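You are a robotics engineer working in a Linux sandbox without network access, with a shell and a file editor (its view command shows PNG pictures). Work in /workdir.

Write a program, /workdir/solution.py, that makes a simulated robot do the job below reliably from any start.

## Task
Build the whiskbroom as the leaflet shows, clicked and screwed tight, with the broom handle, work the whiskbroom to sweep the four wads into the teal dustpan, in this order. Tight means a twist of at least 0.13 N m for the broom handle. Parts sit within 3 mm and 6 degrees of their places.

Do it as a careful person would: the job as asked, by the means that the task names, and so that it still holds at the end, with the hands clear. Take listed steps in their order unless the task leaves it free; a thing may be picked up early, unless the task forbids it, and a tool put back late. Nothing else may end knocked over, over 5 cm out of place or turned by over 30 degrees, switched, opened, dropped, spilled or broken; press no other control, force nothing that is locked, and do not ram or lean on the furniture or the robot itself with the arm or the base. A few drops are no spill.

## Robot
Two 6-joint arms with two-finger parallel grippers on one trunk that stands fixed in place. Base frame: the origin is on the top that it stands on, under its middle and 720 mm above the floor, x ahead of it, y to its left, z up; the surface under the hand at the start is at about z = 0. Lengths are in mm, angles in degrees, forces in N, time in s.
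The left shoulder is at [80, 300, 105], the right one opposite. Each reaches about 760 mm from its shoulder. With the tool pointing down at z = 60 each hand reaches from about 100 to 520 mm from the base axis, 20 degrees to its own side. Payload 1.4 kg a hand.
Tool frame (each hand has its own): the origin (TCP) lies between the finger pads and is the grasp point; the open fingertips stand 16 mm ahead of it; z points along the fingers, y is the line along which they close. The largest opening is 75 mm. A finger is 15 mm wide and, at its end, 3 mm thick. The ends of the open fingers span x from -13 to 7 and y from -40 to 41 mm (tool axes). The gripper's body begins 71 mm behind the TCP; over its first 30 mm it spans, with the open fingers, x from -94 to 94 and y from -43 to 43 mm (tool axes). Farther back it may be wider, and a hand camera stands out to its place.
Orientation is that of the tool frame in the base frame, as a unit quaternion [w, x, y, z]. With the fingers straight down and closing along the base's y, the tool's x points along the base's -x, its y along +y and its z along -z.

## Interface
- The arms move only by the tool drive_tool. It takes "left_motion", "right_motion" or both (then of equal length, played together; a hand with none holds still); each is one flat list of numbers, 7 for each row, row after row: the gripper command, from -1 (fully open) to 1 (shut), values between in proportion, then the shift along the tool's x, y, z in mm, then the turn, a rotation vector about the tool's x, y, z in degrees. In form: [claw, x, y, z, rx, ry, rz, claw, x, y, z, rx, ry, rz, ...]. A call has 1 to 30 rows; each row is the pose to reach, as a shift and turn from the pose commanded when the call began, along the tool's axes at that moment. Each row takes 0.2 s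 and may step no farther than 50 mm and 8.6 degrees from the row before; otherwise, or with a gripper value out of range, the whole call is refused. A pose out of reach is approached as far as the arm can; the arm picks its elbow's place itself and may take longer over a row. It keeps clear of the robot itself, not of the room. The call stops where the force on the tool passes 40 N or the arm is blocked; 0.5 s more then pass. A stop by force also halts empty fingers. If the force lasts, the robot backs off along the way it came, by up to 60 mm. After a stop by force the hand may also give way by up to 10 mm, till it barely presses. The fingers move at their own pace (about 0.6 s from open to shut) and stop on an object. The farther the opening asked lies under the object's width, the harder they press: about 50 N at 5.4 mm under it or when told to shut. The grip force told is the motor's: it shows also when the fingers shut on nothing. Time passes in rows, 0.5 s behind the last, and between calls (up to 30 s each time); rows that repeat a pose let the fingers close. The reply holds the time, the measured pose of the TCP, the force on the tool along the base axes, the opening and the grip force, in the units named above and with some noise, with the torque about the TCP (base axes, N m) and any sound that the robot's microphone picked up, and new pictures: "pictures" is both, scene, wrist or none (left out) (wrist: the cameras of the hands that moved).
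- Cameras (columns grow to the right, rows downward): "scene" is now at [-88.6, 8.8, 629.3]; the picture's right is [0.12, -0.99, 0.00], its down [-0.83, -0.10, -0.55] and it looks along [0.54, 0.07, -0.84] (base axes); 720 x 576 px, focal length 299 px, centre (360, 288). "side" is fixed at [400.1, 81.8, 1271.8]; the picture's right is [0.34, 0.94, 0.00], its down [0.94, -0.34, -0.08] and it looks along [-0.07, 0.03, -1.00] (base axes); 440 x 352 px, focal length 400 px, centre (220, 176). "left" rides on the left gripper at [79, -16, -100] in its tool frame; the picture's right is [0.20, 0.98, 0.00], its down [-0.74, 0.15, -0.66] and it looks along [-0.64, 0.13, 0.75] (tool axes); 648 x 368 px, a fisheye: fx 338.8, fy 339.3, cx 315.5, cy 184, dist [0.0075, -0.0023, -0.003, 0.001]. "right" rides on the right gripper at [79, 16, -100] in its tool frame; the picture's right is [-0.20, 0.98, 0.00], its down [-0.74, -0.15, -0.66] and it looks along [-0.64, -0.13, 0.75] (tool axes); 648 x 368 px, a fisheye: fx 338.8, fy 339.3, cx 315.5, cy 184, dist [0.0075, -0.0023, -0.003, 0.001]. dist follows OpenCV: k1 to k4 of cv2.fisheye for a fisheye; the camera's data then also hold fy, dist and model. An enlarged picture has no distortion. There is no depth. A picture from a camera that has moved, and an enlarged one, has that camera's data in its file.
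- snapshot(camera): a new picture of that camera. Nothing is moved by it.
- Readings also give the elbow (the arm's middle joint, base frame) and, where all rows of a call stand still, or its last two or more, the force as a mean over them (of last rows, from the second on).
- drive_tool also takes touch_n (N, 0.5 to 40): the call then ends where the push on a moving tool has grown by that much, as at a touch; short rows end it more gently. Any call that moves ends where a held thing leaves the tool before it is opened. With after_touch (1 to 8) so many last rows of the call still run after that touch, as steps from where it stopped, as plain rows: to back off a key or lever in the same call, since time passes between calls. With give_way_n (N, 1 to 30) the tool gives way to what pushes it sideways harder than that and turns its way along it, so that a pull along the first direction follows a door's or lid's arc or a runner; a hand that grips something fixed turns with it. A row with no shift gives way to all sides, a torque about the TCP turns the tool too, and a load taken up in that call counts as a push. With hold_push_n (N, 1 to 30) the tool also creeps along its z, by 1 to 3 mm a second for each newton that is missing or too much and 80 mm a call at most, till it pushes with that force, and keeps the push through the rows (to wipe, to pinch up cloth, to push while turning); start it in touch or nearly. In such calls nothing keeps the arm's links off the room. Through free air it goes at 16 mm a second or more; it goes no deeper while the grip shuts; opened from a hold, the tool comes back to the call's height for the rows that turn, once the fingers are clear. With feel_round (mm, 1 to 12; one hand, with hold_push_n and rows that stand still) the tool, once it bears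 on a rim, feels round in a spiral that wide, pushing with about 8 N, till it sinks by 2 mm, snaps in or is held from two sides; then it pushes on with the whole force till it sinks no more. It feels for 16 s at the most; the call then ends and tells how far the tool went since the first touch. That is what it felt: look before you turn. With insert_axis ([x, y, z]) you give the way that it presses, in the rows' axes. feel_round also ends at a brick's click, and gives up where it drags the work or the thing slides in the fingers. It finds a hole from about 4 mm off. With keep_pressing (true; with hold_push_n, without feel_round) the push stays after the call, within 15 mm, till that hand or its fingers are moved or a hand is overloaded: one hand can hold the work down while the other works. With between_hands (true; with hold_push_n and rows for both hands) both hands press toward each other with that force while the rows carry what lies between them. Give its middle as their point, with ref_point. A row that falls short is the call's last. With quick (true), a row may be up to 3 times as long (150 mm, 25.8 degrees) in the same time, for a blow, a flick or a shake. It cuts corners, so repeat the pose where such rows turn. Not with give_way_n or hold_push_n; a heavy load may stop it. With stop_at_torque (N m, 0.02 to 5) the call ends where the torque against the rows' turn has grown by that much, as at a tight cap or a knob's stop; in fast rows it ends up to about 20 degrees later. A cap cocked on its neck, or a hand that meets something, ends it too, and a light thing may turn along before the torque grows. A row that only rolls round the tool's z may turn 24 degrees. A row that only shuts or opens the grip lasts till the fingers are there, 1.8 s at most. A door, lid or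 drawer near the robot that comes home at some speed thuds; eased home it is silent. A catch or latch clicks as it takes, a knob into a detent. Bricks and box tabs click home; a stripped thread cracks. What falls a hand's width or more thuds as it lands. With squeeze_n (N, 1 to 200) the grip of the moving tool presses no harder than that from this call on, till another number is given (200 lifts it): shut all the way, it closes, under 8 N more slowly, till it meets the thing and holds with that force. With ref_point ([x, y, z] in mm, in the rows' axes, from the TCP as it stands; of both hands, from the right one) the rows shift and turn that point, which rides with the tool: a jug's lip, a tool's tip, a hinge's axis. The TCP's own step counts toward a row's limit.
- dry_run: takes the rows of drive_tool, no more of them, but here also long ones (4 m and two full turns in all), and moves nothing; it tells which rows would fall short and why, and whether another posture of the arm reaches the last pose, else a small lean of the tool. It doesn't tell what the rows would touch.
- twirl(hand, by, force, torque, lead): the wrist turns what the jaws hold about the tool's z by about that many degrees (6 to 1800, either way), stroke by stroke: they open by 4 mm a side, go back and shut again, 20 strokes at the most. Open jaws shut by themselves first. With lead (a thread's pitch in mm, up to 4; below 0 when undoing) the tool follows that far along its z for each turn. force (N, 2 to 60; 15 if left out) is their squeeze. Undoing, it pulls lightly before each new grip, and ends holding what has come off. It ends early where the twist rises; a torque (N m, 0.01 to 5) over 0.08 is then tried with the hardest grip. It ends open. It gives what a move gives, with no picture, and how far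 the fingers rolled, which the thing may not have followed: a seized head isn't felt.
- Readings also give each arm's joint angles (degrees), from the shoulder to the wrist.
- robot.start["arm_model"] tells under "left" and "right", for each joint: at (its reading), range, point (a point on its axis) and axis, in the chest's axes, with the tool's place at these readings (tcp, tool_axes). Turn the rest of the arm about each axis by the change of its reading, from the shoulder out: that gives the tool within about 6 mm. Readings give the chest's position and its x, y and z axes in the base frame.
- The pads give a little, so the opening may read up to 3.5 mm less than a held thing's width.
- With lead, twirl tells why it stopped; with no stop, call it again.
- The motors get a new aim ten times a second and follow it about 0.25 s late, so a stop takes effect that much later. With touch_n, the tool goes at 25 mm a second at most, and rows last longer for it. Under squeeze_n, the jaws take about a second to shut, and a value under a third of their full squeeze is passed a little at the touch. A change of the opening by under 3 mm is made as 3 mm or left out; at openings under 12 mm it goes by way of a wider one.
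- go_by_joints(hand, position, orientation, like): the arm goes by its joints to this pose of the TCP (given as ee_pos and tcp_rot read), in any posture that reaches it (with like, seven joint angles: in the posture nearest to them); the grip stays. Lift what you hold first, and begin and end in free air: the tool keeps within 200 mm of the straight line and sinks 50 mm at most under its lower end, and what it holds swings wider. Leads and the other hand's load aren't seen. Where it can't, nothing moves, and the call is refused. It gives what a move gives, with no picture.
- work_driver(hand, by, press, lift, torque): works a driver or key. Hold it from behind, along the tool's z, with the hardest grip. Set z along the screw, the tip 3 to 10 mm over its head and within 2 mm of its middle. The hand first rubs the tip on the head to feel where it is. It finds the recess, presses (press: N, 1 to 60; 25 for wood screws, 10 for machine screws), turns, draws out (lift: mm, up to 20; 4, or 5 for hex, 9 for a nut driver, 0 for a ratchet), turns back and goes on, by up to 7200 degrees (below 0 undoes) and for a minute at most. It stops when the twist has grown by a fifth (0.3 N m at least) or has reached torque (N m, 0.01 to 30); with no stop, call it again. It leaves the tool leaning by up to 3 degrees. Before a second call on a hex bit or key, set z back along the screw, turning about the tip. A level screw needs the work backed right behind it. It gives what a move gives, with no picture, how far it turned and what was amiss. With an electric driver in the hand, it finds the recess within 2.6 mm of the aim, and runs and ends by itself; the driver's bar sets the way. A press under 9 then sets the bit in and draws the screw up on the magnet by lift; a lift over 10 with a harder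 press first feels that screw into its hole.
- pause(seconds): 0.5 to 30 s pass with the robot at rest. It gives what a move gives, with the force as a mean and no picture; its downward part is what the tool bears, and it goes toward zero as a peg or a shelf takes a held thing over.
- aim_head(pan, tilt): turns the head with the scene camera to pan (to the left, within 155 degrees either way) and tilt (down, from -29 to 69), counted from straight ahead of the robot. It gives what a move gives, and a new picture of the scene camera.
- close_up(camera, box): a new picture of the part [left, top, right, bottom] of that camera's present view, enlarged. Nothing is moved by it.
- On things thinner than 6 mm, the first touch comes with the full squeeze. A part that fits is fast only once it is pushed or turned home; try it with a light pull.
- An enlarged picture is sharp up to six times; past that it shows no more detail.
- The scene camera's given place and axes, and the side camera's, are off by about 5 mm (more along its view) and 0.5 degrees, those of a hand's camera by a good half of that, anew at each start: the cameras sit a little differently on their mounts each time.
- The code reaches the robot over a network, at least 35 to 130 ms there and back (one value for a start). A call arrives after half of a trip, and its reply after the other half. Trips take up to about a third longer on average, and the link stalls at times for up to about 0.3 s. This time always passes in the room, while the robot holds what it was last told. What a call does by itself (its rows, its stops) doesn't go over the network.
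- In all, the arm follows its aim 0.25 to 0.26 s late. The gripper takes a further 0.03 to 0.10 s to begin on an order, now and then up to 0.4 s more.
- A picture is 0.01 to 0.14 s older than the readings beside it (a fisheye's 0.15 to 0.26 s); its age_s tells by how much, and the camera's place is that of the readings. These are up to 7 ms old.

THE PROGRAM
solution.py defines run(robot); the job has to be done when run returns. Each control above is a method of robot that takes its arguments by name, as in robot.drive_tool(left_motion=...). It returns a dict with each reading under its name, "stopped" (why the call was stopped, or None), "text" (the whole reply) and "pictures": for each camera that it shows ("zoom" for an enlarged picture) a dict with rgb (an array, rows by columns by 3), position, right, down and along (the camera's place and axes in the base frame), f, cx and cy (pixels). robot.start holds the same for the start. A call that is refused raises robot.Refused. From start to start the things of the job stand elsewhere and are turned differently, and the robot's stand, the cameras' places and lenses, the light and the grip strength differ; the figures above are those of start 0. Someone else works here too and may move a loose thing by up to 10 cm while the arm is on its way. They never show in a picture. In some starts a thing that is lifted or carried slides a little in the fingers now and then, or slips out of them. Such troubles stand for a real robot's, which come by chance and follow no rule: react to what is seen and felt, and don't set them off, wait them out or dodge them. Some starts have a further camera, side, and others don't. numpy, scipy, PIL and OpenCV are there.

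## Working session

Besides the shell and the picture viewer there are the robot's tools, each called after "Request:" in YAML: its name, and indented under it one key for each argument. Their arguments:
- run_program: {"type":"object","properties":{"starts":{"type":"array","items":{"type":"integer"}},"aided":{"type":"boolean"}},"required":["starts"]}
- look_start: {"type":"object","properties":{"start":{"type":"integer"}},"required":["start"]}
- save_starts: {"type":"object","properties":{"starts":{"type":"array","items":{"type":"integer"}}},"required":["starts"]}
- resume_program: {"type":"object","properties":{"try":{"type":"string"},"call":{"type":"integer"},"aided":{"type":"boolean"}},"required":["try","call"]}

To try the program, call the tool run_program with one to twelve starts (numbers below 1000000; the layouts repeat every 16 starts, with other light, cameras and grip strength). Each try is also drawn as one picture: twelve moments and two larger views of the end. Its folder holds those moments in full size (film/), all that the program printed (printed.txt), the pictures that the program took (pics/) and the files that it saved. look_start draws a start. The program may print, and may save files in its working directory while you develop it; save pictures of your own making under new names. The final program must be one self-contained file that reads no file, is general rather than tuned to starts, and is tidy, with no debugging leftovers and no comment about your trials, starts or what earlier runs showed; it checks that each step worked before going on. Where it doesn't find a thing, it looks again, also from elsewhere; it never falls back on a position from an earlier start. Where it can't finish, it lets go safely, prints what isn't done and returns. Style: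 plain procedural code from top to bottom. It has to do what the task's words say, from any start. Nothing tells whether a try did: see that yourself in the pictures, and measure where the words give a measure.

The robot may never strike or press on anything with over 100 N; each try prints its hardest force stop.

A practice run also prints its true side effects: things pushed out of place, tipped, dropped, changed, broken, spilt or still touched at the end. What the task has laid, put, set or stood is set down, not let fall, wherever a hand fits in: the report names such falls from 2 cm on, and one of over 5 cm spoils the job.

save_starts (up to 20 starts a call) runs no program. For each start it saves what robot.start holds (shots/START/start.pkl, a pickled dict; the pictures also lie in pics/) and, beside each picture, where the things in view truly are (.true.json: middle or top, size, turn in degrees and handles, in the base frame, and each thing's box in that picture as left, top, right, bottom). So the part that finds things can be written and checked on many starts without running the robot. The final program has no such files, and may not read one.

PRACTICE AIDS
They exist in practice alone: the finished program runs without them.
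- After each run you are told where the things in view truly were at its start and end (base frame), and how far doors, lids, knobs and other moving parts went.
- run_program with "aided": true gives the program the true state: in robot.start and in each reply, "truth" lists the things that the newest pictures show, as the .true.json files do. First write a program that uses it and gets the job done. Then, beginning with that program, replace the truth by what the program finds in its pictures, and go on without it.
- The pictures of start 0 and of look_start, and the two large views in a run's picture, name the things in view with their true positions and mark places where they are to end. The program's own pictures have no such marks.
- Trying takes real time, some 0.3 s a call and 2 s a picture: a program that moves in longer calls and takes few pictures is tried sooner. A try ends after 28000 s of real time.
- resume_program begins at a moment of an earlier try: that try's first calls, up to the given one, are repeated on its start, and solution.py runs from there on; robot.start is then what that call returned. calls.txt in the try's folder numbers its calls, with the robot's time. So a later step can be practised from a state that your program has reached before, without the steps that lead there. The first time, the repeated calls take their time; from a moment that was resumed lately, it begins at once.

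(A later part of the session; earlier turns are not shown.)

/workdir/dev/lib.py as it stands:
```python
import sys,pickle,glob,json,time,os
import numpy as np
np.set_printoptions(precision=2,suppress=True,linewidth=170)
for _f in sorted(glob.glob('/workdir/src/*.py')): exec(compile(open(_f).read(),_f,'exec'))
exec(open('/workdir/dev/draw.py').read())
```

```bash
cd /workdir; cat src/30_shapes.py src/40_see.py
```

```text
# ---------------------------------------------------------------- shapes
# A solid is a convex body: its corners, its planes and its edges with the two faces at each.


def solid(corners):
    corners = np.asarray(corners, float)
    hull = ConvexHull(corners)
    edges, faces = [], []
    for i, triangle in enumerate(hull.simplices):
        for k, j in enumerate(hull.neighbors[i]):
            if j > i and hull.equations[i, :3] @ hull.equations[j, :3] < 0.9999:
                edges.append(corners[np.delete(triangle, k)])
                faces.append(hull.equations[[i, j], :3])
    return {"corners": corners[hull.vertices], "planes": np.unique(hull.equations.round(5), axis=0),
            "edges": np.array(edges), "faces": np.array(faces)}


def block(xs, ys, zs):
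    return solid([(x, y, z) for x in xs for y in ys for z in zs])


def box(half_x, half_y, z0, z1, x=0.0, y=0.0):
    return block((x - half_x, x + half_x), (y - half_y, y + half_y), (z0, z1))


def circle(radius, z, sides=24):
    a = np.arange(sides) * 2 * np.pi / sides
    return np.c_[radius * np.cos(a), radius * np.sin(a), np.full(sides, z)]


def drum(*rings, sides=24):
    """A round solid through rings given as (radius, z)."""
    return solid(np.vstack([circle(radius, z, sides) for radius, z in rings]))


def outline(points):
    """The edges of a closed polygon."""
    points = np.asarray(points, float)
    return np.stack([points, np.roll(points, -1, 0)], 1)


def rectangle(half_x, half_y, z, x=0.0, y=0.0):
    return outline([(x + a * half_x, y + b * half_y, z) for a, b in ((-1, -1), (1, -1), (1, 1), (-1, 1))])


def placed_planes(shape, pose):
    """The planes of each solid of a shape that stands at a pose."""
    out = []
    for body in shape:
        normals = body["planes"][:, :3] @ pose[:3, :3].T
        out.append(np.c_[normals, body["planes"][:, 3] - normals @ pose[:3, 3]])
    return out


def ray_span(planes, origin, rays):
    """How far along each ray it enters and leaves a solid."""
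    slope = rays @ planes[:, :3].T
    slope[np.abs(slope) < 1e-9] = 1e-9
    t = -(planes[:, :3] @ origin + planes[:, 3]) / slope
    return np.where(slope < 0, t, -1e9).max(1), np.where(slope > 0, t, 1e9).min(1)


def hidden(solids, eye, points, depth=0.7):
    """Which points lie behind one of the solids as seen from the eye."""
    far = np.linalg.norm(points - eye, axis=1)
    rays = (points - eye) / far[:, None]
    out = np.zeros(len(points), bool)
    for planes in solids:
        enter, leave = ray_span(planes, eye, rays)
        out |= np.minimum(leave, far) - np.maximum(enter, 0) > depth
    return out


def gaps(solids, points):
    """About how far each point is from the nearest of the solids; below zero inside one."""
    firsts = np.cumsum([0] + [len(planes) for planes in solids[:-1]])
    planes = np.vstack(solids)
    return np.maximum.reduceat(points @ planes[:, :3].T + planes[:, 3], firsts, axis=1).min(1)


def finger_shape(width, side, pad=0.0):
    """One finger in the tool's frame: a plate that is given by x, thickness and z of its corners."""
    pieces = (((6.5, 3, 15.5), (-6.5, 3, 15.5), (-55, 18, -38), (-55, 25, -69), (9.5, 25, -69), (8, 14, -30)),
              ((-55, 18, -38), (-94, 24, -51), (-94, 25, -69), (-55, 25, -69)))
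    return [solid([(x + math.copysign(pad, x), side * (width / 2 + y), z + pad)
                   for x, thick, z in piece for y in (-pad, thick + pad)]) for piece in pieces]


def gripper_shape(width, pad=1.5):
    return [block((-96, 9), (-46, 46), (-200, -60))] + finger_shape(width, 1, pad) + finger_shape(width, -1, pad)


UPPER_ARM = box(32, 32, 0, 264)
FOREARM = box(30, 30, 0, 270, x=-60)

# The kit.
MAT_TOP = 9.3
BAR_TOP = 101.0
HOLDER_TOP = 41.3
SLOTS = [25.5 * (i - 2.5) for i in range(6)]
HOLDERS = [(x, y) for x in (-150, -40) for y in (155, 215, 275)]
MAT = box(119.8, 299.6, 0, MAT_TOP, x=-90.1)
POSTS = [box(23.8, 8.85, MAT_TOP, 97, y=y) for y in (-88.85, 88.85)]
JIG = [block(xs, side * np.array(ys), (MAT_TOP, top)) for side in (-1, 1) for xs, ys, top in (
    ((-23.8, 23.8), (88.6, 97.7), 97), ((-23.8, -15.7), (80, 97.7), 97), ((15.7, 23.8), (80, 97.7), 97), ((-23.8, 23.8), (80, 97.7), 89))]
HOLDER_BLOCKS = [box(12, 16.8, MAT_TOP, HOLDER_TOP, x, y) for x, y in HOLDERS]
BAR = [box(15, 88, 89, BAR_TOP)]
BAR_LINES = np.vstack([rectangle(15, 88, BAR_TOP)] + [rectangle(5.9, 10.85, BAR_TOP, y=y) for y in SLOTS])
GRID_LINES = np.array([[(-30.4 + 50 * i, -295, MAT_TOP), (-30.4 + 50 * i, 295, MAT_TOP)] for i in range(-3, 2)]
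                      + [[(-205, 29.6 + 50 * i, MAT_TOP), (25, 29.6 + 50 * i, MAT_TOP)] for i in range(-6, 6)])
MAT_LINES = rectangle(119.8, 299.6, MAT_TOP, x=-90.1)
HANDLE_PEG = (-95, -190, MAT_TOP)
SPARE_PEG = box(8, 8, MAT_TOP, 21, -95, -265)
LEAFLET = [solid([(x, y, z) for x, z in ((-9, 0), (183, 270), (198, 0), (198, 270)) for y in (-217, 217)])]

# The parts, each with its origin in the middle of its underside as it stands in the broom.
TUFT = [solid(np.vstack([box(6, 12, 1, 2)["corners"], box(5.3, 10.3, 70, 70.7)["corners"]])), box(5.8, 10.7, 70.7, 84.3),
        solid(np.vstack([box(9, 12.2, 84.3, 95.5)["corners"], box(7.5, 10.7, 96, 97)["corners"]]))]
SHOULDER = [solid([(x, side * y, z) for x in (-15, 15) for side in (-1, 1)
                   for y, z in ((83, 0), (83, 16), (69, 26.5), (16, 47.7))]),
            drum((12, 47.7), (12, 54)), drum((5, 54), (5, 74.8), (3.8, 76), sides=12)]
COLLAR = [drum((14.5, 0), (14.5, 12))]
HANDLE = [drum((10.5, 0), (10.5, 59.8)), drum((8.5, 59.8), (8.5, 113.7), (7.25, 115))]
SLEEVE = [drum((12.6, 0), (12.6, 47))]
RING = shift(0, 0, 19) @ turn_y(90)
CAP = [drum((12.5, 0), (12.5, 11.5), (10.5, 13.5)),
       {**solid(carry(RING, drum((6.8, -1.75), (7.75, 0), (6.8, 1.75), sides=16)["corners"])), "ring": True}]
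BRISTLE_REACH = 76.0
BROOM_IN_JIG = shift(0, 0, 16.7)
BROOM = [solid(body["corners"] + (0, 0, seat - 16.7)) for shape, seat in (
    (SHOULDER[:2], 101), (BAR, 0), ([box(6, BRISTLE_REACH, 0.7, 72.3)], 16.7), (COLLAR, 155), (HANDLE[:1], 167.5),
    (SLEEVE, 227.3), (CAP[:1], 274.7), ([drum((7.75, 13.5), (7.75, 26.7), sides=8)], 274.7)) for body in shape]

# The dustpan has its origin under the middle of its back wall and its mouth toward x.
LIP, CREST, PAN_INSIDE = 130.0, 87.0, 91.5
PAN_HANDLE = shift(0, 0, 41) @ turn_y(-84.3)
PAN = [block((-2, CREST), (-94, 94), (0, 3)),
       solid([(x, y, z) for x, z in ((LIP, 0), (CREST, 0), (CREST, 7.6)) for y in (-94, 94)]),
       block((-2.2, 0.3), (-94, 94), (0, 48)),
       *(solid([(x, side * y, z) for x, z in ((-2, 0), (-2, 48), (49, 48), (119, 3), (119, 0)) for y in (PAN_INSIDE, 94)])
         for side in (-1, 1)),
       solid(carry(PAN_HANDLE, drum((10.5, 0), (10.5, 118), (6, 130), sides=12)["corners"]))]
WAD = [drum((8, 0), (15, 8), (15, 19), (8, 27), sides=8)]


def holes(radius, *heights):
    return np.vstack([outline(circle(radius, z, 16)) for z in heights])


def part(shape, colours, lines=np.zeros((0, 2, 3)), lying=()):
    """What a thing looks like: its solids with their colours, further lines on it, and how it may rest."""
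    corners = np.vstack([body["corners"] for body in shape])
    centre = (corners.min(0) + corners.max(0)) / 2
    rests = [tip @ shift(-centre) for tip in [np.eye(4), *lying]]
    return {"shape": shape, "colours": colours, "lines": lines, "centre": centre,
            "radius": np.linalg.norm(corners - centre, axis=1).max(),
            "rests": [shift(0, 0, -carry(rest, corners)[:, 2].min()) @ rest for rest in rests]}


TUFTS = [f"tuft {i + 1}" for i in range(6)]
WADS = [f"{colour} wad" for colour in ("amber", "red", "purple", "green")]
PARTS = {"jig": part(JIG, []),
         "bar": part(BAR, ["orange"], BAR_LINES[4:]),
         "shoulder": part(SHOULDER, ["orange"] * 3, rectangle(10.7, 78, 0), [turn_y(90)]),
         "collar": part(COLLAR, ["teal"], holes(5.8, 0, 12), [turn_y(90)]),
         "handle": part(HANDLE, ["white"] * 2, lying=[turn_y(91)]),
         "sleeve": part(SLEEVE, ["black"], holes(9.1, 0, 47), [turn_y(90)]),
         "cap": part(CAP, ["teal"] * 2, holes(9.1, 0),
                     [turn_y(tip) @ turn_z(spin) for tip in (90, 124) for spin in (0, 45, 90, 135)]),
         **{name: part(TUFT, ["brown", "black", "black"], lying=[turn_y(88), turn_x(90)]) for name in TUFTS},
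         "broom": part(BROOM, ["orange"] * 3 + ["brown", "teal", "white", "black", "teal", "teal"],
                       lying=[turn_y(88), turn_y(-88)]),
         "dustpan": part(PAN, ["teal", "slate"] + ["teal"] * 4),
         **{name: part(WAD, name.split()[:1]) for name in WADS}}


# ---------------------------------------------------------------- pictures

# Spaces that the arms keep out of until they have been looked at.
UNSEEN = ("parts' space", "leaflet's space", "dustpan's space", "cloth's space", "edge's space", "work space")


def call(control, **arguments):
    """Use one of the robot's controls and keep its readings."""
    try:
        reply = getattr(world["robot"], control)(**arguments)
    except world["robot"].Refused as refusal:
        raise Trouble(f"the robot refused: {refusal}") from None
    if "left_ee_pos" in reply:
        world["reading"] = reply
    world["heard"] += str(reply.get("heard", ""))
    return reply


def hand_solids(hand):
    """The solids of an arm with its gripper and of what it holds, by name."""
    poses = true_links(hand, read_joints(hand))
    solids = {hand: placed_planes(gripper_shape(opening(hand)), tool_now(hand))
              + placed_planes([UPPER_ARM], poses[1]) + placed_planes([FOREARM], poses[2])}
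    if "held" in arms[hand]:
        name, in_tool = arms[hand]["held"]
        solids[name] = placed_planes(PARTS[name]["shape"], tool_now(hand) @ in_tool)
    return solids


def take_picture(hand, target=None, radius=0.0):
    """An enlarged picture by a hand's camera of a ball round the target, or a wide one."""
    arm = arms[hand]
    state = arm_state(hand)
    tool = tool_in_state(hand, state, arm["calibration"])
    camera = tool @ camera_mount(hand, arm["calibration"])
    window = [60, 0, 570, 200]
    if target is not None:
        focal, centre, (height, width) = arm["lens"]
        seen = carry(inverse(camera), target)
        off_axis = math.atan2(length(seen[:2]), seen[2])
        u, v = unit(seen[:2]) * off_axis * focal + centre
        half = np.clip(math.atan2(radius, length(seen)) * focal + max(0, 8 - v), 40, 300)
        u, v = np.clip(u, half, width - half), np.clip(v, 8, height - 8)
        tall = min(half, v, height - v)
        window = [int(round(x)) for x in (u - half, v - tall, u + half, v + tall)]
    shot = call("close_up", camera=hand, box=window)["pictures"]["zoom"]
    view = {"hand": hand, "state": state, "camera": camera, "opening": opening(hand), "rgb": shot["rgb"],
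            "f": shot["f"], "centre": np.array([shot["cx"], shot["cy"]]),
            "size": np.array(shot["rgb"].shape[1::-1])}
    view["log"] = np.log(cv2.GaussianBlur(shot["rgb"].astype(np.float32), (0, 0), 0.8) + 20)
    view["hands"] = {**hand_solids("left"), **hand_solids("right")}
    return view


def project(view, points, camera=None):
    seen = carry(inverse(view["camera"] if camera is None else camera), points)
    return seen[..., :2] / np.maximum(seen[..., 2:], 1e-3) * view["f"] + view["centre"]


def rays_through(view, pixels):
    return unit(np.c_[(pixels - view["centre"]) / view["f"], np.ones(len(pixels))] @ view["camera"][:3, :3].T)


def in_picture(view, pixels, border=0):
    return ((pixels > border) & (pixels < view["size"] - border)).all(-1)


def sample(image, pixels):
    """The image's values at pixels given in an array of any shape."""
    flat = pixels.reshape(-1, 2) - 0.5
    grid = np.zeros((len(flat) // 1000 + 1, 1000, 2), np.float32)
    grid.reshape(-1, 2)[:len(flat)] = flat
    values = cv2.remap(image, grid[..., 0], grid[..., 1], cv2.INTER_LINEAR, borderMode=cv2.BORDER_REPLICATE)
    return values.reshape((-1,) + image.shape[2:])[:len(flat)].reshape(pixels.shape[:-1] + image.shape[2:])


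def own_gripper(view):
    """The solids of the gripper that carries the view's camera."""
    mount = camera_mount(view["hand"], arms[view["hand"]]["calibration"])
    return placed_planes(gripper_shape(view["opening"]), view["camera"] @ inverse(mount))


def edge_profiles(view, lines, screens, reach, thin):
    """How strong an edge, or a thin bright line, is up to reach pixels to both sides of lines in space.

    Gives the points on the lines that can be seen, their pixels, the directions across the
    lines, the steps along these directions and the strength at each step.
    """
    eye = view["camera"][:3, 3]
    spans = lines[:, 1] - lines[:, 0]
    in_pixels = (np.linalg.norm(np.cross(spans, unit(lines.mean(1) - eye)), axis=1) * view["f"]
                 / np.linalg.norm(lines.mean(1) - eye, axis=1))
    counts = np.clip(in_pixels / 14, 1, 80).astype(int)
    which = np.repeat(np.arange(len(lines)), counts)
    part = np.concatenate([(np.arange(n) + 0.5) / n for n in counts])
    points = lines[which, 0] + spans[which] * part[:, None]
    pixels = project(view, points)
    keep = in_picture(view, pixels, 8) & (in_pixels[which] > 1.5)
    keep[keep] = ~hidden(screens, eye, points[keep])
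    which, points, pixels = which[keep], points[keep], pixels[keep]
    along = unit(project(view, points + 0.5 * unit(spans[which])) - pixels)
    across = along[:, ::-1] * (1, -1)
    wide = 1 + int(thin and view["f"] > 600) + int(thin and view["f"] > 1200)
    steps = np.arange(-reach - 3 * wide, reach + 3.01 * wide, 0.5)
    strip = along * np.minimum(7, 0.35 * in_pixels[which])[:, None]
    profile = sample(view["log"], pixels[:, None, None] + across[:, None, None] * steps[:, None, None]
                     + strip[:, None, None] * np.linspace(-1, 1, 9)[:, None]).mean(2)
    middle = np.arange(6 * wide, len(steps) - 6 * wide)
    if thin:
        grey = profile.mean(2)
        strength = grey[:, middle] - np.maximum(grey[:, middle - 5 * wide], grey[:, middle + 5 * wide])
    else:
        strength = np.linalg.norm(profile[:, middle + 2] - profile[:, middle - 2], axis=2)
    return points, pixels, across, steps[middle], strength


def find_edges(view, lines, screens, reach, thin=False, together=False):
    """Find the edges that belong to lines in space; together, they must agree on one shift in the picture.

    Gives for each find the point on its line, the pixel found and the direction of the
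    search, and the number of places that were tried.
    """
    points, pixels, across, steps, strength = edge_profiles(view, lines, screens, reach, thin)
    rows = np.arange(len(points))
    favour = 1 - 0.4 * (steps / reach) ** 2
    if together and len(points):
        blur = max(1.0, reach / 12)
        votes = cv2.GaussianBlur(cv2.dilate(np.minimum(strength, 0.2), np.ones((1, int(2 * blur) | 1))), (0, 1), 2 * blur)
        shifts = np.mgrid[-1:1:41j, -1:1:41j].reshape(2, -1).T * reach
        shifts = shifts[np.linalg.norm(shifts, axis=1) < reach - 0.5]
        totals = votes[rows, ((shifts @ across.T + reach) * 2).astype(int)].sum(1)
        moved = across @ shifts[(totals * (1 - 0.15 * (shifts ** 2).sum(1) / reach ** 2)).argmax()]
        favour = 1 - 0.6 * ((steps - moved[:, None]) / (3 * blur)) ** 2
    best = np.clip((strength * favour).argmax(1), 1, len(steps) - 2)
    before, peak, after = (strength[rows, best + i] for i in (-1, 0, 1))
    found = steps[best] + 0.5 * np.clip(0.5 * (before - after) / np.minimum(before - 2 * peak + after, -1e-9), -1, 1)
    good = (peak >= before) & (peak >= after) & ((0.012 < peak) & (peak < 0.15) if thin else peak > 0.06)
    return points[good], (pixels + across * found[:, None])[good], across[good], len(points)


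def robust_fit(misfit, size, scale, prior):
    """Gauss-Newton from zero with Cauchy weights: the solution, its misfit and its information."""
    x = np.zeros(size)
    for _ in range(4):
        error, held = misfit(x), prior(x)
        slopes = np.array([(misfit(x + d) - error) / 0.01 for d in np.eye(size) * 0.01]).T
        stiff = np.array([(prior(x + d) - held) / 0.01 for d in np.eye(size) * 0.01]).T
        weighted = slopes.T / (1 + (error / scale) ** 2)
        information = weighted @ slopes
        x = x - np.linalg.solve(information + stiff.T @ stiff, weighted @ error + stiff.T @ held)
    return x, misfit(x), information


# ---------------------------------------------------------------- finding the kit

def warmth(view):
    """How much redder than blue each pixel is than the grey gripper, and whether it is free of the gripper."""
    smooth = cv2.GaussianBlur(view["rgb"].astype(np.float32), (0, 0), 1.5) + 4
    warm = np.log(smooth[..., 0] / smooth[..., 2])
    pixels = np.mgrid[4:view["size"][0]:8, 4:view["size"][1]:8].T.astype(float)
    eye = view["camera"][:3, 3]
    covered = hidden(own_gripper(view), eye, eye + 400 * rays_through(view, pixels.reshape(-1, 2)))
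    free = cv2.resize((~covered).reshape(pixels.shape[:2]).astype(np.float32), tuple(view["size"]))
    return np.dstack([warm - np.median(warm[free < 0.1]), free])


def colour_costs(view, changes):
    """How badly the colours of the kit and the table fit the picture if its camera is nudged in these ways."""
    bodies = ([(MAT, 0.0), (box(190, 400, -10, 0, x=-110), 0.65), (BAR[0], 1.1)]
              + [(body, 0.7) for body in POSTS + HOLDER_BLOCKS]
              + [(box(6, 10, HOLDER_TOP, 84, x, y), 0.9) for x, y in HOLDERS]
              + [(box(9, 12, 84, 106, x, y), 0.0) for x, y in HOLDERS])
    if "warmth" not in view:
        view["warmth"] = warmth(view)
    eye, axes = view["camera"][:3, 3], view["camera"][:3, :3]
    rays = rays_through(view, np.mgrid[-60:view["size"][0] + 60:6, -60:view["size"][1] + 60:6].T.reshape(-1, 2))
    depth, which = np.full(len(rays), 800.0), np.full(len(rays), -1)
    for i, (body, _) in enumerate(bodies):
        enter, leave = ray_span(body["planes"], eye, rays)
        nearer = (enter < leave) & (enter > 0) & (enter < depth)
        depth[nearer], which[nearer] = enter[nearer], i
    keep = np.random.default_rng(0).random(len(rays)) < np.select([which > 1, which >= 0], [0.4, 0.1], 0)
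    points, expected = (rays * depth[:, None])[keep], np.array([colour for _, colour in bodies])[which[keep]]
    costs = []
    for batch in np.array_split(changes, len(changes) // 200 + 1):
        seen = (points - batch[:, None, :3]) @ np.array([turn(change[3:])[:3, :3] @ axes for change in batch])
        pixels = seen[..., :2] / np.maximum(seen[..., 2:], 1) * view["f"] + view["centre"]
        values = sample(view["warmth"], pixels)
        weight = values[..., 1] * in_picture(view, pixels)
        costs.append(((weight * np.minimum(np.abs(values[..., 0] - expected), 0.4)).sum(1) + 12) / (weight.sum(1) + 40))
    return np.concatenate(costs)


def rough_fix(view, doubt):
    """Bring the view's camera near its true pose by colours; doubt is the covariance of its error."""
    chance = np.random.default_rng(0)
    for count in (3000, 1000, 600, 400, 400, 400):
        changes = chance.multivariate_normal(np.zeros(6), doubt, count)
        best = changes[np.argsort(colour_costs(view, changes))[:24]]
        view["camera"] = nudged(view["camera"], best[:8].mean(0))
        doubt = 1.3 * np.cov(best.T) + 0.05 * doubt


def fine_fix(view, reaches, doubt):
    """Fit the view's camera pose to the lines of the mat and the bar.

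    doubt is how far the pose may be off beforehand. Gives the share of the expected
    lines that were found, and the information that the picture holds about the pose.
    """
    expected = view["camera"]
    stiffness = 1 / np.repeat(doubt, 3)
    edges = MAT_LINES if "shoulder" in world["built"] else np.vstack([MAT_LINES, BAR_LINES])
    for reach in reaches:
        screens = all_solids(UNSEEN) + own_gripper(view)
        finds = [find_edges(view, GRID_LINES, screens, reach, thin=True), find_edges(view, edges, screens, reach)]
        points, pixels, across = (np.vstack([find[i] for find in finds]) for i in range(3))
        if len(points) < 20:
            view["camera"] = expected
            return 0.0, None
        camera = view["camera"]
        change, error, information = robust_fit(
            lambda x: ((project(view, points, nudged(camera, x)) - pixels) * across).sum(1), 6, reach / 4,
            lambda x: stiffness * change_between(expected, nudged(camera, x)))
        view["camera"] = nudged(camera, change)
    return (np.abs(error) < reach / 3).sum() / (finds[0][3] + finds[1][3]), information


def fix_on_kit(view):
    """Calibrate the view's arm further by this picture; tells whether the kit was found in it."""
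    hand = view["hand"]
    known = len(arms[hand]["fixes"])
    expected, doubt = expected_camera(hand, view["state"])
    view["camera"] = expected
    if max(np.diag(doubt) / np.repeat([2.5, 0.5], 3) ** 2) > 1:
        rough_fix(view, 1.5 * doubt)
    share, information = fine_fix(view, (12, 9, 6, 4, 3, 2) if known < 4 else (8, 5, 3, 2), (8, 2))
    if not known and share > 0.3:
        squares = np.array([(x, y, 0, 0, 0, 0) for x in (-50, 0, 50) for y in (-100, -50, 0, 50, 100)])
        view["camera"] = nudged(view["camera"], squares[colour_costs(view, squares).argmin()])
        share, information = fine_fix(view, (6, 4, 3, 2), (8, 2))
    view["share"] = share
    if share > 0.5:
        spread = np.linalg.inv(information + 1e-4 * np.eye(6)) + np.diag(np.repeat([0.35, 0.08], 3) ** 2)
        surprise = change_between(expected, view["camera"])
        if surprise @ np.linalg.solve(doubt + spread, surprise) < 70:
            arms[hand]["fixes"].append((view["state"], view["camera"], np.linalg.cholesky(np.linalg.inv(spread)).T))
            recalibrate(hand)
            return True
    view["camera"] = expected
    return False
```

```bash
cd /workdir; cat src/45_parts.py; cat src/10_math.py
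```

```text
# ---------------------------------------------------------------- finding parts

# Bounds on the logarithms of red over green, green over blue and brightness, all against the grey mat.
COLOURS = {"teal": ((-3, -0.35, -2.5), (-0.28, 0.12, 1)),
           "orange": ((0.25, 0.49, -1.3), (0.52, 1.0, 0.8)),
           "brown": ((0.24, 0.48, -1.8), (0.6, 1.1, 0.25)),
           "black": ((-0.25, -0.25, -4), (0.3, 0.32, -0.62)),
           "slate": ((-0.14, -0.14, -1.8), (0.16, 0.18, -0.18)),
           "white": ((-0.08, -0.09, 0.12), (0.15, 0.16, 2)),
           "amber": ((0.37, 0.5, -1.3), (0.72, 1.1, 0.9)),
           "red": ((0.66, -0.2, -1.6), (1.6, 0.32, 0.9)),
           "purple": ((0.1, -1.0, -1.6), (0.6, -0.28, 0.9)),
           "green": ((-1.1, 0.24, -1.6), (-0.3, 0.9, 0.9))}
WARM = {"orange", "brown", "amber"}
GROUND = ("table", "mat", "room", "leaflet")


def tones(view):
    if "tones" not in view:
        smooth = np.log(cv2.GaussianBlur(view["rgb"].astype(np.float32), (0, 0), 1.0) + 4) - arms[view["hand"]]["grey"]
        view["tones"] = (smooth @ np.array([[1, 0, 1 / 3], [-1, 1, 1 / 3], [0, -1, 1 / 3]])).astype(np.float32)
    return view["tones"]


def learn_grey(hand, views):
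    """Note how the mat looks to the hand's camera."""
    points = np.mgrid[-200:20:10, -120:120:10, MAT_TOP:MAT_TOP + 1].reshape(3, -1).T
    samples = [np.zeros((0, 3))]
    for view in views:
        pixels = project(view, points)
        seen = in_picture(view, pixels) & ~hidden(all_solids(UNSEEN) + own_gripper(view), view["camera"][:3, 3], points)
        samples.append(sample(view["rgb"], pixels[seen]))
    arms[hand]["grey"] = np.log(np.median(np.vstack(samples), 0) + 4)


def likeness(view, colour, points):
    """From -1 to 1, how much the picture has this colour where it shows the points; 0 outside it."""
    pixels = project(view, points)
    low, high = COLOURS[colour]
    seen = sample(tones(view), pixels)
    return np.clip((np.minimum(seen - low, high - seen) / (0.05, 0.07, 0.2)).min(-1), -1, 1) * in_picture(view, pixels)


def screens_in(view, but):
    """The solids of all things and of both hands, by name."""
    solids = {name: thing["planes"] for name, thing in world["things"].items() if name not in UNSEEN}
    return {name: planes for name, planes in {**solids, **view["hands"]}.items() if name not in but}


def evidence(view, name, colour, points):
    """How much the picture speaks for a part at the points, given that known things may be in the way."""
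    values = likeness(view, colour, points)
    eye = view["camera"][:3, 3]
    beyond = eye + unit(points - eye) * (np.linalg.norm(points - eye, axis=1)[:, None] + 400)
    for other, planes in screens_in(view, GROUND + (name,)).items():
        alike = (WARM if colour in WARM else {colour}) & set(
            PARTS[other]["colours"] if other in PARTS else ["black", "slate"] * (other in SIDE))
        doubtful = np.flatnonzero(values != 0 if alike else values < 0)
        values[doubtful[hidden(planes, eye, beyond[doubtful])]] = 0
    return values


def ground_level(points):
    """The height of the table, the mat or a holder under points."""
    flat = np.asarray(points)[..., :2]
    tops = [(body["corners"].min(0), body["corners"].max(0)) for body in [MAT] + HOLDER_BLOCKS]
    return np.max([high[2] * ((flat > low[:2]) & (flat < high[:2])).all(-1) for low, high in tops], 0)


def middle_of(name, pose):
    return carry(pose, PARTS[name]["centre"])


def likely_places(name, views, centre, radius):
    """A few places on the table or the mat round a centre where the pictures agree on the part's colour."""
    part = PARTS[name]
    grid = np.moveaxis(np.mgrid[-radius:radius:6, -radius:radius:6], 0, -1) + np.asarray(centre[:2], float)
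    flat = grid.reshape(-1, 2)
    votes = np.zeros(len(flat))
    for height in {round(carry(rest, part["centre"])[2] / 8) * 8 for rest in part["rests"]}:
        points = np.c_[flat, ground_level(flat) + height]
        some = np.flatnonzero(sum(likeness(view, part["colours"][0], points) > 0 for view in views) >= min(2, len(views)))
        some = some[gaps(all_solids(UNSEEN + (name, "table", "mat")), points[some]) > 0]
        votes[some] = np.maximum(votes[some], sum(evidence(view, name, part["colours"][0], points[some]) for view in views))
    votes = cv2.GaussianBlur(votes.reshape(grid.shape[:2]), (0, 0), part["radius"] / 20).ravel()
    places = []
    least = max(0.2, votes.max() / 4)
    while len(places) < 4 and votes.max() > least:
        places.append(flat[votes.argmax()])
        votes[np.linalg.norm(flat - places[-1], axis=1) < max(20, part["radius"] / 2)] = 0
    return places


def patches(name, views, centre):
    """Small pictures of the evidence for a part round a place, all to the same scale."""
    part = PARTS[name]
    out = []
    for view in views:
        eye = view["camera"][:3, 3]
        far = length(centre - eye)
        patch = {"camera": frame(eye, centre - eye, view["camera"][:3, 0]), "centre": np.array([40.0, 40.0]),
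                 "f": 40 * far / (1.3 * part["radius"] + 10)}
        points = eye + far * rays_through(patch, np.mgrid[0:80, 0:80].T.reshape(-1, 2))
        maps = {colour: evidence(view, name, colour, points).reshape(80, 80) for colour in set(part["colours"])}
        patch["maps"] = np.array([np.zeros((80, 80))] + [maps[colour] for colour in part["colours"]])
        if max(values.max() for values in maps.values()) > 0:
            out.append(patch)
    return out


def silhouette(name, patch, pose):
    """Which of the part's solids, counted from 1, each pixel of a patch shows."""
    labels = np.zeros((80, 80), np.uint8)
    for i, body in enumerate(PARTS[name]["shape"]):
        corners = np.clip(project(patch, carry(pose, body["corners"])), -999, 999) * 16
        cv2.fillConvexPoly(labels, cv2.convexHull(corners.astype(np.int32)), i + 1, shift=4)
    return labels


def colour_score(name, small, pose):
    return sum(np.take_along_axis(patch["maps"], silhouette(name, patch, pose)[None], 0).sum() for patch in small)


def colour_match(name, views, pose):
    """From 0 to 1, how well the part's outline at a pose matches the blots of its colour."""
    match, either = 0.0, 30.0
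    for patch in patches(name, views, middle_of(name, pose)):
        labels = silhouette(name, patch, pose)
        inside = np.take_along_axis(patch["maps"], labels[None], 0)
        around = patch["maps"].max(0)[(cv2.dilate(labels, np.ones((9, 9))) > 0) & (labels == 0)]
        match, either = match + inside.clip(0).sum(), either + np.abs(inside).sum() + around.sum()
    return match / either


def climb(name, small, pose, axes):
    """Shift and turn a pose along some of the six axes for as long as the colours fit better."""
    part = PARTS[name]
    best = colour_score(name, small, pose)
    for step in (0.24, 0.12, 0.06, 0.03, 0.015):
        better = True
        while better:
            better = False
            for change in np.vstack([np.eye(6)[axes], -np.eye(6)[axes]]) * np.repeat([part["radius"], 80], 3) * step:
                trial = nudged(pose @ shift(part["centre"]), change) @ shift(-part["centre"])
                score = colour_score(name, small, trial)
                if score > best + 0.5:
                    pose, best, better = trial, score, True
    return best, pose


def ring_lines(eye):
    """The inner and the outer outline of the cap's ring as seen from an eye in the cap's frame."""
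    core = carry(RING, circle(6, 0))
    across = 1.75 * unit(np.cross(np.roll(core, 1, 0) - np.roll(core, -1, 0), eye - core))
    return np.vstack([outline(core + across), outline(core - across)])


def visible_lines(name, pose, eye):
    """The outline and the sharp edges that a part at a pose turns toward the eye."""
    eye = carry(inverse(pose), eye)
    lines = [PARTS[name]["lines"]]
    for body in PARTS[name]["shape"]:
        facing = ((eye - body["edges"][:, :1]) * body["faces"]).sum(2) > 0
        sharp = (body["faces"][:, 0] * body["faces"][:, 1]).sum(1) < 0.65
        lines.append(ring_lines(eye) if "ring" in body else body["edges"][(facing[:, 0] != facing[:, 1]) | (facing[:, 0] & sharp)])
    return carry(pose, np.vstack(lines))


def fit_edges(views, poses, about, doubt, reach, close=0.5):
    """Move parts, given as poses by name, together until their edges lie on those in the pictures.

    doubt is how far they may be off along and round the axes of the pose about, and reach
    how far to search. Gives the motion and the share of the expected edges that were found that close.
    """
    def motion(change):
        return about @ nudged(np.eye(4), change) @ inverse(about)

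    change = np.zeros(6)
    scales = [view["f"] / length(about[:3, 3] - view["camera"][:3, 3]) for view in views]
    for span in (reach, reach / 2, 2.4 * close, 1.4 * close):
        moved = {name: motion(change) @ pose for name, pose in poses.items()}
        own = [placed_planes([body], pose)[0] for name, pose in moved.items() for body in PARTS[name]["shape"] if "ring" not in body]
        finds = []
        for view, scale in zip(views, scales):
            lines = np.vstack([visible_lines(name, pose, view["camera"][:3, 3]) for name, pose in moved.items()])
            screens = own + sum(screens_in(view, poses).values(), [])
            finds.append(find_edges(view, lines, screens, max(2.0, span * scale), together=span > 2.4 * close))
        count = sum(len(find[0]) for find in finds)
        if count < 8:
            return np.eye(4), 0.0
        back, noise = inverse(motion(change)), 0.3 * math.sqrt(1 + count / 20)

        def misfit(x):
            return np.concatenate([((project(view, carry(motion(change + x) @ back, points)) - pixels) * across).sum(1)
                                   / scale / noise for view, scale, (points, pixels, across, _) in zip(views, scales, finds)])

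        step, error, _ = robust_fit(misfit, 6, span / 2.5 / noise, lambda x: (change + x) / doubt)
        change = change + step
    return motion(change), (np.abs(error) * noise < close).sum() / sum(find[3] for find in finds)


def refit(name, views, pose):
    """Fit a resting part to its edges; one that stands nearly upright is taken to stand straight."""
    centre, radius = PARTS[name]["centre"], PARTS[name]["radius"]
    close = max(0.5, radius / 110)
    motion, share = fit_edges(views, {name: pose}, shift(carry(pose, centre)), np.array([9, 9, 4, 6, 6, 12.0]), 6 * close, close)
    pose = motion @ pose
    if angle_between(pose[:3, 2], UP) < max(80 / radius, 2.5):
        pose = frame(carry(pose, centre), UP, pose[:3, 0]) @ shift(-centre)
        pose[2, 3] *= name != "dustpan"
        doubt = np.array([3, 3, 0.1 if name == "dustpan" else 2, 0.1, 0.1, 8])
        motion, share = fit_edges(views, {name: pose}, shift(carry(pose, centre)), doubt, 3 * close, close)
        pose = motion @ pose
    return pose, share


def height_over_ground(name, pose):
    corners = carry(pose, np.vstack([body["corners"] for body in PARTS[name]["shape"]]))
    return (corners[:, 2] - ground_level(corners)).min()


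def best_pose(name, views, place, guesses=()):
    """The pose of a part that rests near a place, however it is turned, and how well that fits from 0 to 1."""
    part = PARTS[name]
    foot = np.r_[place[:2], ground_level(place)]
    small = patches(name, views, carry(guesses[0] if guesses else shift(foot) @ part["rests"][-1], part["centre"]))
    trials = []
    for rest in part["rests"]:
        seeds = [shift(foot) @ turn_z(yaw) @ rest for yaw in range(0, 360, 20)]
        seeds.sort(key=lambda seed: -colour_score(name, small, seed))
        trials += [climb(name, small, seed, [0, 1, 5]) for seed in seeds[:max(2, 8 // len(part["rests"]))]]
    trials.sort(key=lambda trial: -trial[0])
    most = max([1, trials[0][0]] + [colour_score(name, small, guess) for guess in guesses])

    def judged(start):
        pose, share = refit(name, views, start)
        floating = np.clip((abs(height_over_ground(name, pose)) - 2) / 25, 0, 0.4)
        if any(length(middle_of(name, pose) - middle_of(name, guess)) < 3 for guess in guesses):
            floating = 0
        return share - floating + colour_score(name, small, pose) / most, share - floating, pose

    starts = [*guesses] + [start for _, pose in trials[:5] for start in (pose, climb(name, small, pose, list(range(6)))[1])]
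    _, share, pose = max(map(judged, starts), key=lambda result: result[0])
    if name == "cap":
        _, share, pose = max((judged(pose @ turn_z(spin)) for spin in range(0, 180, 12)), key=lambda result: result[0])
    sunk = -height_over_ground(name, pose)
    return shift(0, 0, sunk * (0 < sunk < 4)) @ pose, (share + colour_match(name, views, pose)) / 2


def find_parts(names, views, centre, radius):
    """Note where the pictures show these parts; of parts with one colour, the best fits are taken first."""
    for name in names:
        world["things"].pop(name, None)
    for colour in COLOURS:
        results = []
        for name in [name for name in names if PARTS[name]["colours"][0] == colour]:
            tried = []
            for place in likely_places(name, views, centre, radius):
                if all(length(place - other) > PARTS[name]["radius"] for other in tried):
                    pose, fit = best_pose(name, views, place)
                    results.append((fit, name, pose))
                    tried += [middle_of(name, pose)[:2]] * int(fit > 0.6)
        taken = {}
        for fit, name, pose in sorted(results, key=lambda result: -result[0]):
            if fit > 0.45 and name not in taken and all(length(middle_of(name, pose) - other) > 15 for other in taken.values()):
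                taken[name] = middle_of(name, pose)
                put_part(name, pose)


def find_leaflet(views):
    """Find the leaflet, which leans back behind the jig, by its white margin against the table."""
    along = np.arange(-200, 201, 25)
    paper = [(0.72 * z, y, z) for z in (3, 15) for y in along] + [(0.72 * z, y, z) for z in (20, 35, 50) for y in (-205, 205)]
    beside = [(x, y, 0) for x in (-3, -18) for y in along] + [(0.72 * z, y, z) for z in (20, 35, 50) for y in (-216, 216)]
    signs = np.repeat([1, -1], [len(paper), len(beside)])
    chance = np.random.default_rng(0)
    mean, spread = np.array([100, -200, 0.0]), np.array([35, 50, 4.0])
    for count in (3000, 500, 300, 300):
        trials = mean + spread * chance.normal(size=(count, 3))
        points = np.array([carry(shift(x, y, 0) @ turn_z(yaw), paper + beside) for x, y, yaw in trials])
        scores = sum(likeness(view, "white", points).clip(0) @ signs for view in views)
        best = trials[np.argsort(-scores)[:12]]
        mean, spread = best.mean(0), 1.5 * best.std(0) + (0.5, 2, 0.2)
    if scores.max() > 40:
        put_thing("leaflet", LEAFLET, shift(*mean[:2], 0) @ turn_z(mean[2]))
        del world["things"]["leaflet's space"]


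"""Build the whiskbroom in its jig and sweep the wads into the dustpan.

Lengths are in mm and angles in degrees. A pose is a 4 x 4 matrix. All places are
kept in the kit's frame: its origin is on the table under the middle of the jig,
x points away from the robot, y along the bristle bar to the left, and z up.
Each arm learns where it truly is in that frame from its own camera's pictures.
"""
import math

import cv2
import numpy as np
from scipy.optimize import least_squares, minimize
from scipy.spatial import ConvexHull
from scipy.spatial.distance import cdist


class Trouble(Exception):
    """A step could not be done; the message says which."""


# ---------------------------------------------------------------- poses

UP = np.array([0.0, 0.0, 1.0])


def unit(v):
    v = np.asarray(v, float)
    return v / np.maximum(np.linalg.norm(v, axis=-1, keepdims=True), 1e-12)


def length(v):
    return float(np.linalg.norm(v))


def wrap(angle, period=360.0):
    return (angle + period / 2) % period - period / 2


def heading(v):
    return math.degrees(math.atan2(v[1], v[0]))


def angle_between(a, b):
    return math.degrees(math.acos(np.clip(unit(a) @ unit(b), -1, 1)))


def shift(x, y=None, z=None):
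    pose = np.eye(4)
    pose[:3, 3] = x if y is None else (x, y, z)
    return pose


def turn(vector):
    pose = np.eye(4)
    pose[:3, :3] = cv2.Rodrigues(np.radians(np.asarray(vector, float)))[0]
    return pose


def turn_x(angle):
    return turn([angle, 0, 0])


def turn_y(angle):
    return turn([0, angle, 0])


def turn_z(angle):
    return turn([0, 0, angle])


def turn_vector(pose):
    """The rotation vector of a pose."""
    r = pose[:3, :3]
    v = np.array([r[2, 1] - r[1, 2], r[0, 2] - r[2, 0], r[1, 0] - r[0, 1]]) / 2
    sine, cosine = length(v), (np.trace(r) - 1) / 2
    if cosine < -0.99:
        return np.degrees(cv2.Rodrigues(np.ascontiguousarray(r))[0].ravel())
    return unit(v) * math.degrees(math.atan2(sine, cosine))


def inverse(pose):
    back = np.eye(4)
    back[:3, :3] = pose[:3, :3].T
    back[:3, 3] = -pose[:3, :3].T @ pose[:3, 3]
    return back


def carry(pose, points):
    return np.asarray(points, float) @ pose[:3, :3].T + pose[:3, 3]


def nudged(pose, change):
    """The pose shifted and turned about its own origin, along the outer axes."""
    new = pose.copy()
    new[:3, :3] = turn(change[3:6])[:3, :3] @ pose[:3, :3]
    new[:3, 3] += change[:3]
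    return new


def change_between(a, b):
    """The change that nudges pose a to pose b."""
    return np.r_[b[:3, 3] - a[:3, 3], turn_vector(b[:3, :3] @ a[:3, :3].T)]


def frame(origin, z, x):
    """The pose with this origin and z axis whose x axis is nearest to x."""
    pose = shift(origin)
    pose[:3, 2] = unit(z)
    pose[:3, 1] = unit(np.cross(z, x))
    pose[:3, 0] = np.cross(pose[:3, 1], pose[:3, 2])
    return pose


def leaning(point, toward, lean):
    """A tool pose with level jaws that leans from straight down toward a heading.

    With a lean above zero the camera is on the lower side.
    """
    return shift(point) @ turn_z(toward) @ turn_y(180 - lean)
```

```bash
cd /workdir; cat src/20_arm.py; cat dev/ed.py dev/ck.py dev/fake.py
```

```text
# ---------------------------------------------------------------- arm model

SIDE = {"left": 1, "right": -1}
OTHER = {"left": "right", "right": "left"}
JOINT_RANGE = np.array([[-148, 173], [-88, 118], [24, 175], [-88, 88], [2, 178], [-118, 118.0]])
WRIST_TO_TOOL = np.array([44, 0, 166.2])
LINK_MASS = (0, 1.47, 0.98, 0.47, 0.4, 0.7)
WEIGHTS = {"broom": (1.5, (0, 0, 115)), "dustpan": (1.0, (30, 0, 15))}
JOINT_LEVER = np.array([8, 8, 7, 5, 4, 2.5])
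FRICTION_LAG = np.array([0.2, 0.3, 0.35, 0.55, 0.55, 0.65])
STIFFNESS = np.radians([360, 360, 360, 14.5, 11, 10])
PARKED = {"left": np.array([-35, 0, 75, 60, 90, 0.0]), "right": np.array([-10, 0, 75, 60, 90, 0.0])}

# An arm's calibration: base pose, joint offsets, camera mount, sag per N m, play.
BASE, OFFSET, MOUNT, SAG, PLAY = (slice(6 * i, 6 * i + 6) for i in range(5))
CALIBRATION_GUESS = np.r_[[0] * 18, 0, 0.04, 0.03, 0.27, 0.65, 0, -0.1, -0.05, -0.02, -0.03, -0.03, -0.1]
CALIBRATION_DOUBT = np.r_[45, 40, 6, 0.7, 1, 5, 0.01, 0.7, 1, 4, 3, 4, 4, 2.5, 4, 0.25, 0.25, 0.25,
                          0.001, 0.02, 0.04, 0.1, 0.2, 0.001, [0.04] * 6]

arms = {}
world = {}


def links(hand, joints):
    """The poses of the six links and of the tool by the drawing, in the base frame."""
    s = SIDE[hand]
    steps = (shift(60, 300 * s, 104.9) @ turn_z(-s * joints[0]),
             shift(20, 0, 0) @ turn_y(joints[1]),
             shift(0, 0, 264) @ turn_y(joints[2]),
             shift(-60, 0, 245) @ turn_y(joints[3]),
             shift(0, 0, 74) @ turn_x(-s * (joints[4] - 90)),
             turn_z(-s * joints[5]),
             shift(WRIST_TO_TOOL))
    poses = [steps[0]]
    for step in steps[1:]:
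        poses.append(poses[-1] @ step)
    return poses


def drawn_joints(hand, pose):
    """The joint angles for a tool pose, or an array of poses, in the base frame."""
    s = SIDE[hand]
    r = pose[..., :3, :3]
    x, y, z = np.moveaxis(pose[..., :3, 3] - r @ WRIST_TO_TOOL - (60, 300 * s, 104.9), -1, 0)
    swing = np.arctan2(y, x)
    aside = [np.cos(swing) * r[..., 1, i] - np.sin(swing) * r[..., 0, i] for i in range(3)]
    pitch = np.arctan2(np.cos(swing) * r[..., 0, 2] + np.sin(swing) * r[..., 1, 2], r[..., 2, 2]) % (2 * np.pi)
    out, high = np.hypot(x, y) - 20 - 74 * np.sin(pitch), z - 74 * np.cos(pitch)
    forearm = math.hypot(60, 245)
    bend = np.arccos(np.clip((out ** 2 + high ** 2 - 264 ** 2 - forearm ** 2) / (2 * 264 * forearm), -1, 1))
    shoulder = np.arctan2(out, high) - np.arctan2(forearm * np.sin(bend), 264 + forearm * np.cos(bend))
    elbow = bend + math.atan2(60, 245)
    return np.degrees(np.stack([-s * swing, shoulder, elbow, pitch - shoulder - elbow,
                                np.pi / 2 + s * np.arcsin(np.clip(aside[2], -1, 1)),
                                -s * np.arctan2(aside[0], aside[1])], -1))


def joint_axes(hand, poses):
    s = SIDE[hand]
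    return np.array([-s * poses[0][:3, 2], poses[1][:3, 1], poses[2][:3, 1], poses[3][:3, 1],
                     -s * poses[4][:3, 0], -s * poses[5][:3, 2]])


def load_torques(hand, poses):
    """The torque that the weight of the held thing puts on each joint, in N m."""
    name, in_tool = arms[hand].get("held", ("", None))
    if name not in WEIGHTS:
        return np.zeros(6)
    weight, centre = WEIGHTS[name]
    levers = carry(poses[6] @ in_tool, centre) - np.array([pose[:3, 3] for pose in poses[:6]])
    return (joint_axes(hand, poses) * np.cross(levers, -weight * UP)).sum(1) / 1000


def weight_torques(hand, joints):
    """The torque of the weight of the arm and its load on each joint, in N m."""
    poses = links(hand, joints)
    at = np.array([pose[:3, 3] for pose in poses[:6]])
    centres = np.array([at[0], (at[1] + at[2]) / 2, (at[2] + at[3]) / 2, 0.3 * at[3] + 0.7 * at[4],
                        carry(poses[5], [0, 0, 10]), carry(poses[5], [5, 0, 90])])
    levers = np.array([LINK_MASS[i:] @ (centres[i:] - at[i]) for i in range(6)])
    return (joint_axes(hand, poses) * np.cross(levers, -9.81 * UP)).sum(1) / 1000 + load_torques(hand, poses)


def base_pose(calibration):
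    return nudged(np.eye(4), calibration[BASE])


def true_links(hand, joints):
    """Where the links and the tool truly are when the joints read like this."""
    c = arms[hand]["calibration"]
    base = base_pose(c)
    return [base @ pose for pose in links(hand, joints + c[OFFSET] + c[SAG] * weight_torques(hand, joints))]


def lead_for(hand, joints, point, force, torque=(0, 0, 0)):
    """How far each joint's aim must lead for the tool to bear with a force at a point and with a torque."""
    poses = true_links(hand, joints)
    levers = (point - np.array([pose[:3, 3] for pose in poses[:6]])) / 1000
    torques = (joint_axes(hand, poses) * (np.cross(levers, force) + torque)).sum(1)
    return torques * (1 / STIFFNESS + arms[hand]["calibration"][SAG])


def tool_at(hand, joints):
    return true_links(hand, joints)[-1]


def rough_joints(hand, poses):
    """The joint readings for tool poses if the arm did not sag."""
    c = arms[hand]["calibration"]
    return drawn_joints(hand, inverse(base_pose(c)) @ poses) - c[OFFSET]


def joints_for(hand, pose, spare=1.5):
    """The joint readings that truly bring the tool to a pose, or None if it is out of reach."""
    joints = rough_joints(hand, pose)
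    if joint_room(joints) < spare - 1:
        return None
    joints = joints - arms[hand]["calibration"][SAG] * weight_torques(hand, joints)
    return joints if joint_room(joints) >= spare else None


def joint_room(joints):
    """How far the nearest joint is from its end stop; a nearly stretched elbow counts as one."""
    return np.minimum(joints - JOINT_RANGE[:, 0], JOINT_RANGE[:, 1] - joints).min(-1)


def read_pose(hand):
    """The tool's pose in the base frame as the motors tell it."""
    reading = world["reading"]
    w, *v = unit(reading[hand + "_tcp_rot"])
    return shift(reading[hand + "_ee_pos"]) @ turn(unit(v) * 2 * math.degrees(math.atan2(length(v), w)))


def read_joints(hand):
    return drawn_joints(hand, read_pose(hand))


def arm_state(hand):
    """The joint readings, the weight on each joint and the side from which each is pulled."""
    joints = read_joints(hand)
    return joints, weight_torques(hand, joints), arms[hand]["pull"]


def note_aim(hand, aim):
    """Keep track of how a new aim takes up first the friction and then the play of each joint."""
    arm = arms[hand]
    ahead = arm["lag"] + aim - arm["aim"]
    arm["aim"], arm["lag"] = aim, np.clip(ahead, -FRICTION_LAG, FRICTION_LAG)
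    arm["pull"] = np.clip(arm["pull"] + (ahead - arm["lag"]) / 0.1, -1, 1)


def tool_in_state(hand, state, c):
    joints, torques, pull = state
    return base_pose(c) @ links(hand, joints + c[OFFSET] + c[SAG] * torques + c[PLAY] * pull)[-1]


def camera_mount(hand, c):
    return nudged(arms[hand]["mount"], c[MOUNT])


def tool_now(hand):
    return tool_in_state(hand, arm_state(hand), arms[hand]["calibration"])


def opening(hand):
    return world["reading"][hand + "_width"]


def recalibrate(hand):
    """Fit the arm's calibration to all camera poses that were measured on the kit."""
    arm = arms[hand]

    def misfit(c):
        mount = camera_mount(hand, c)
        rows = [(c - CALIBRATION_GUESS) / CALIBRATION_DOUBT]
        for state, camera, weight in arm["fixes"]:
            row = weight @ change_between(camera, tool_in_state(hand, state, c) @ mount)
            rows.append(row / (1 + row @ row / 20) ** 0.25)
        if "mount seen" in arm:
            rows.append(arm["mount seen"][1] @ change_between(arm["mount seen"][0], mount))
        return np.concatenate(rows)

    fit = least_squares(misfit, arm["calibration"], x_scale=np.minimum(CALIBRATION_DOUBT, 3), max_nfev=8)
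    arm["calibration"], arm["doubt"] = fit.x, np.linalg.inv(fit.jac.T @ fit.jac)


def expected_camera(hand, state):
    """Where the calibration puts the hand's camera, and the covariance of that pose."""
    c = arms[hand]["calibration"]
    cameras = [tool_in_state(hand, state, c + d) @ camera_mount(hand, c + d)
               for d in np.vstack([np.zeros(len(c)), 0.001 * np.eye(len(c))])]
    slopes = np.array([change_between(cameras[0], camera) for camera in cameras[1:]]).T / 0.001
    return cameras[0], slopes @ arms[hand]["doubt"] @ slopes.T


def edit(p,*pairs):
    p='/workdir/src/'+p; s=open(p).read()
    for a,b in zip(pairs[::2],pairs[1::2]):
        assert a in s,(p,a); s=s.replace(a,b)
    open(p,'w').write(s)
def between(p,a,b,new):
    p='/workdir/src/'+p; s=open(p).read(); i=s.index(a); j=s.index(b,i) if b else len(s); open(p,'w').write(s[:i]+new+s[j:])
exec(open('/workdir/dev/lib.py').read())
from scipy.spatial.transform import Rotation as Rot
def set_joints(h,j,w=40):
    T=links(h,j)[-1]; world['reading'].update({h+'_ee_pos':T[:3,3],h+'_tcp_rot':Rot.from_matrix(T[:3,:3]).as_quat()[[3,0,1,2]],h+'_width':w}); arms[h]['aim']=np.array(j,float)
def load_ck(run,name):
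    n,done,a,w,t=pickle.load(open(glob.glob(f'/workdir/runs/{run}*/ck_{name}.pkl')[0],'rb'))
    arms.clear(); arms.update(a); world.clear(); world.update(w); world['reading']={'t':0}
    for h in SIDE: set_joints(h,arms[h]['aim'])
    if 'GRIPS_' not in globals(): globals()['GRIPS_']=all_grips()
    world['grips']=GRIPS_
    return t
def tf(T): return 'h%.0f l%.0f %s'%(heading(T[:3,2]),angle_between(T[:3,2],-UP),'lo' if T[2,0]<0 else 'hi')
exec(open('/workdir/dev/lib.py').read())
from scipy.spatial.transform import Rotation as Rot
class Fake:
    def __init__(s,n):
        s.start=pickle.load(open(f'/workdir/shots/{n}/start.pkl','rb')); s.r=dict(s.start); s.cmd={}
        world['reading']=s.r
        for h in SIDE: s.cmd[h]=read_pose(h)
    def drive_tool(s,**k):
        for h in SIDE:
            if h+'_motion' in k:
                R=np.reshape(k[h+'_motion'],(-1,7)); P=[np.eye(4)]+[shift(r[1:4])@turn(r[4:]) for r in R]
                for a,b in zip(P,P[1:]):
                    c=change_between(a,b); assert length(c[:3])<50 and length(c[3:])<8.6,c
                s.cmd[h]=s.cmd[h]@P[-1]; s.r=dict(s.r); s.r[h+'_ee_pos']=s.cmd[h][:3,3]; s.r[h+'_tcp_rot']=Rot.from_matrix(s.cmd[h][:3,:3]).as_quat()[[3,0,1,2]]
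                s.r['t']+=0.2*len(R)+.6; s.r[h+'_width']=(1-R[-1,0])*37.5
        return s.r
    def pause(s,seconds): s.r['t']+=seconds; return s.r
if __name__=='__main__':
    begin(Fake(8)); world['margin']=25; put_room('left'); rise()
    for hand in SIDE:
        for j in SURVEY[hand]+[PARKED]:
            t=time.time(); p=find_path(hand,np.array(j,float)); travel(hand,np.array(j,float)); print(hand,len(p),round(clearance_test(hand)(read_joints(hand))),world['reading']['t'],round(time.time()-t,2))
```

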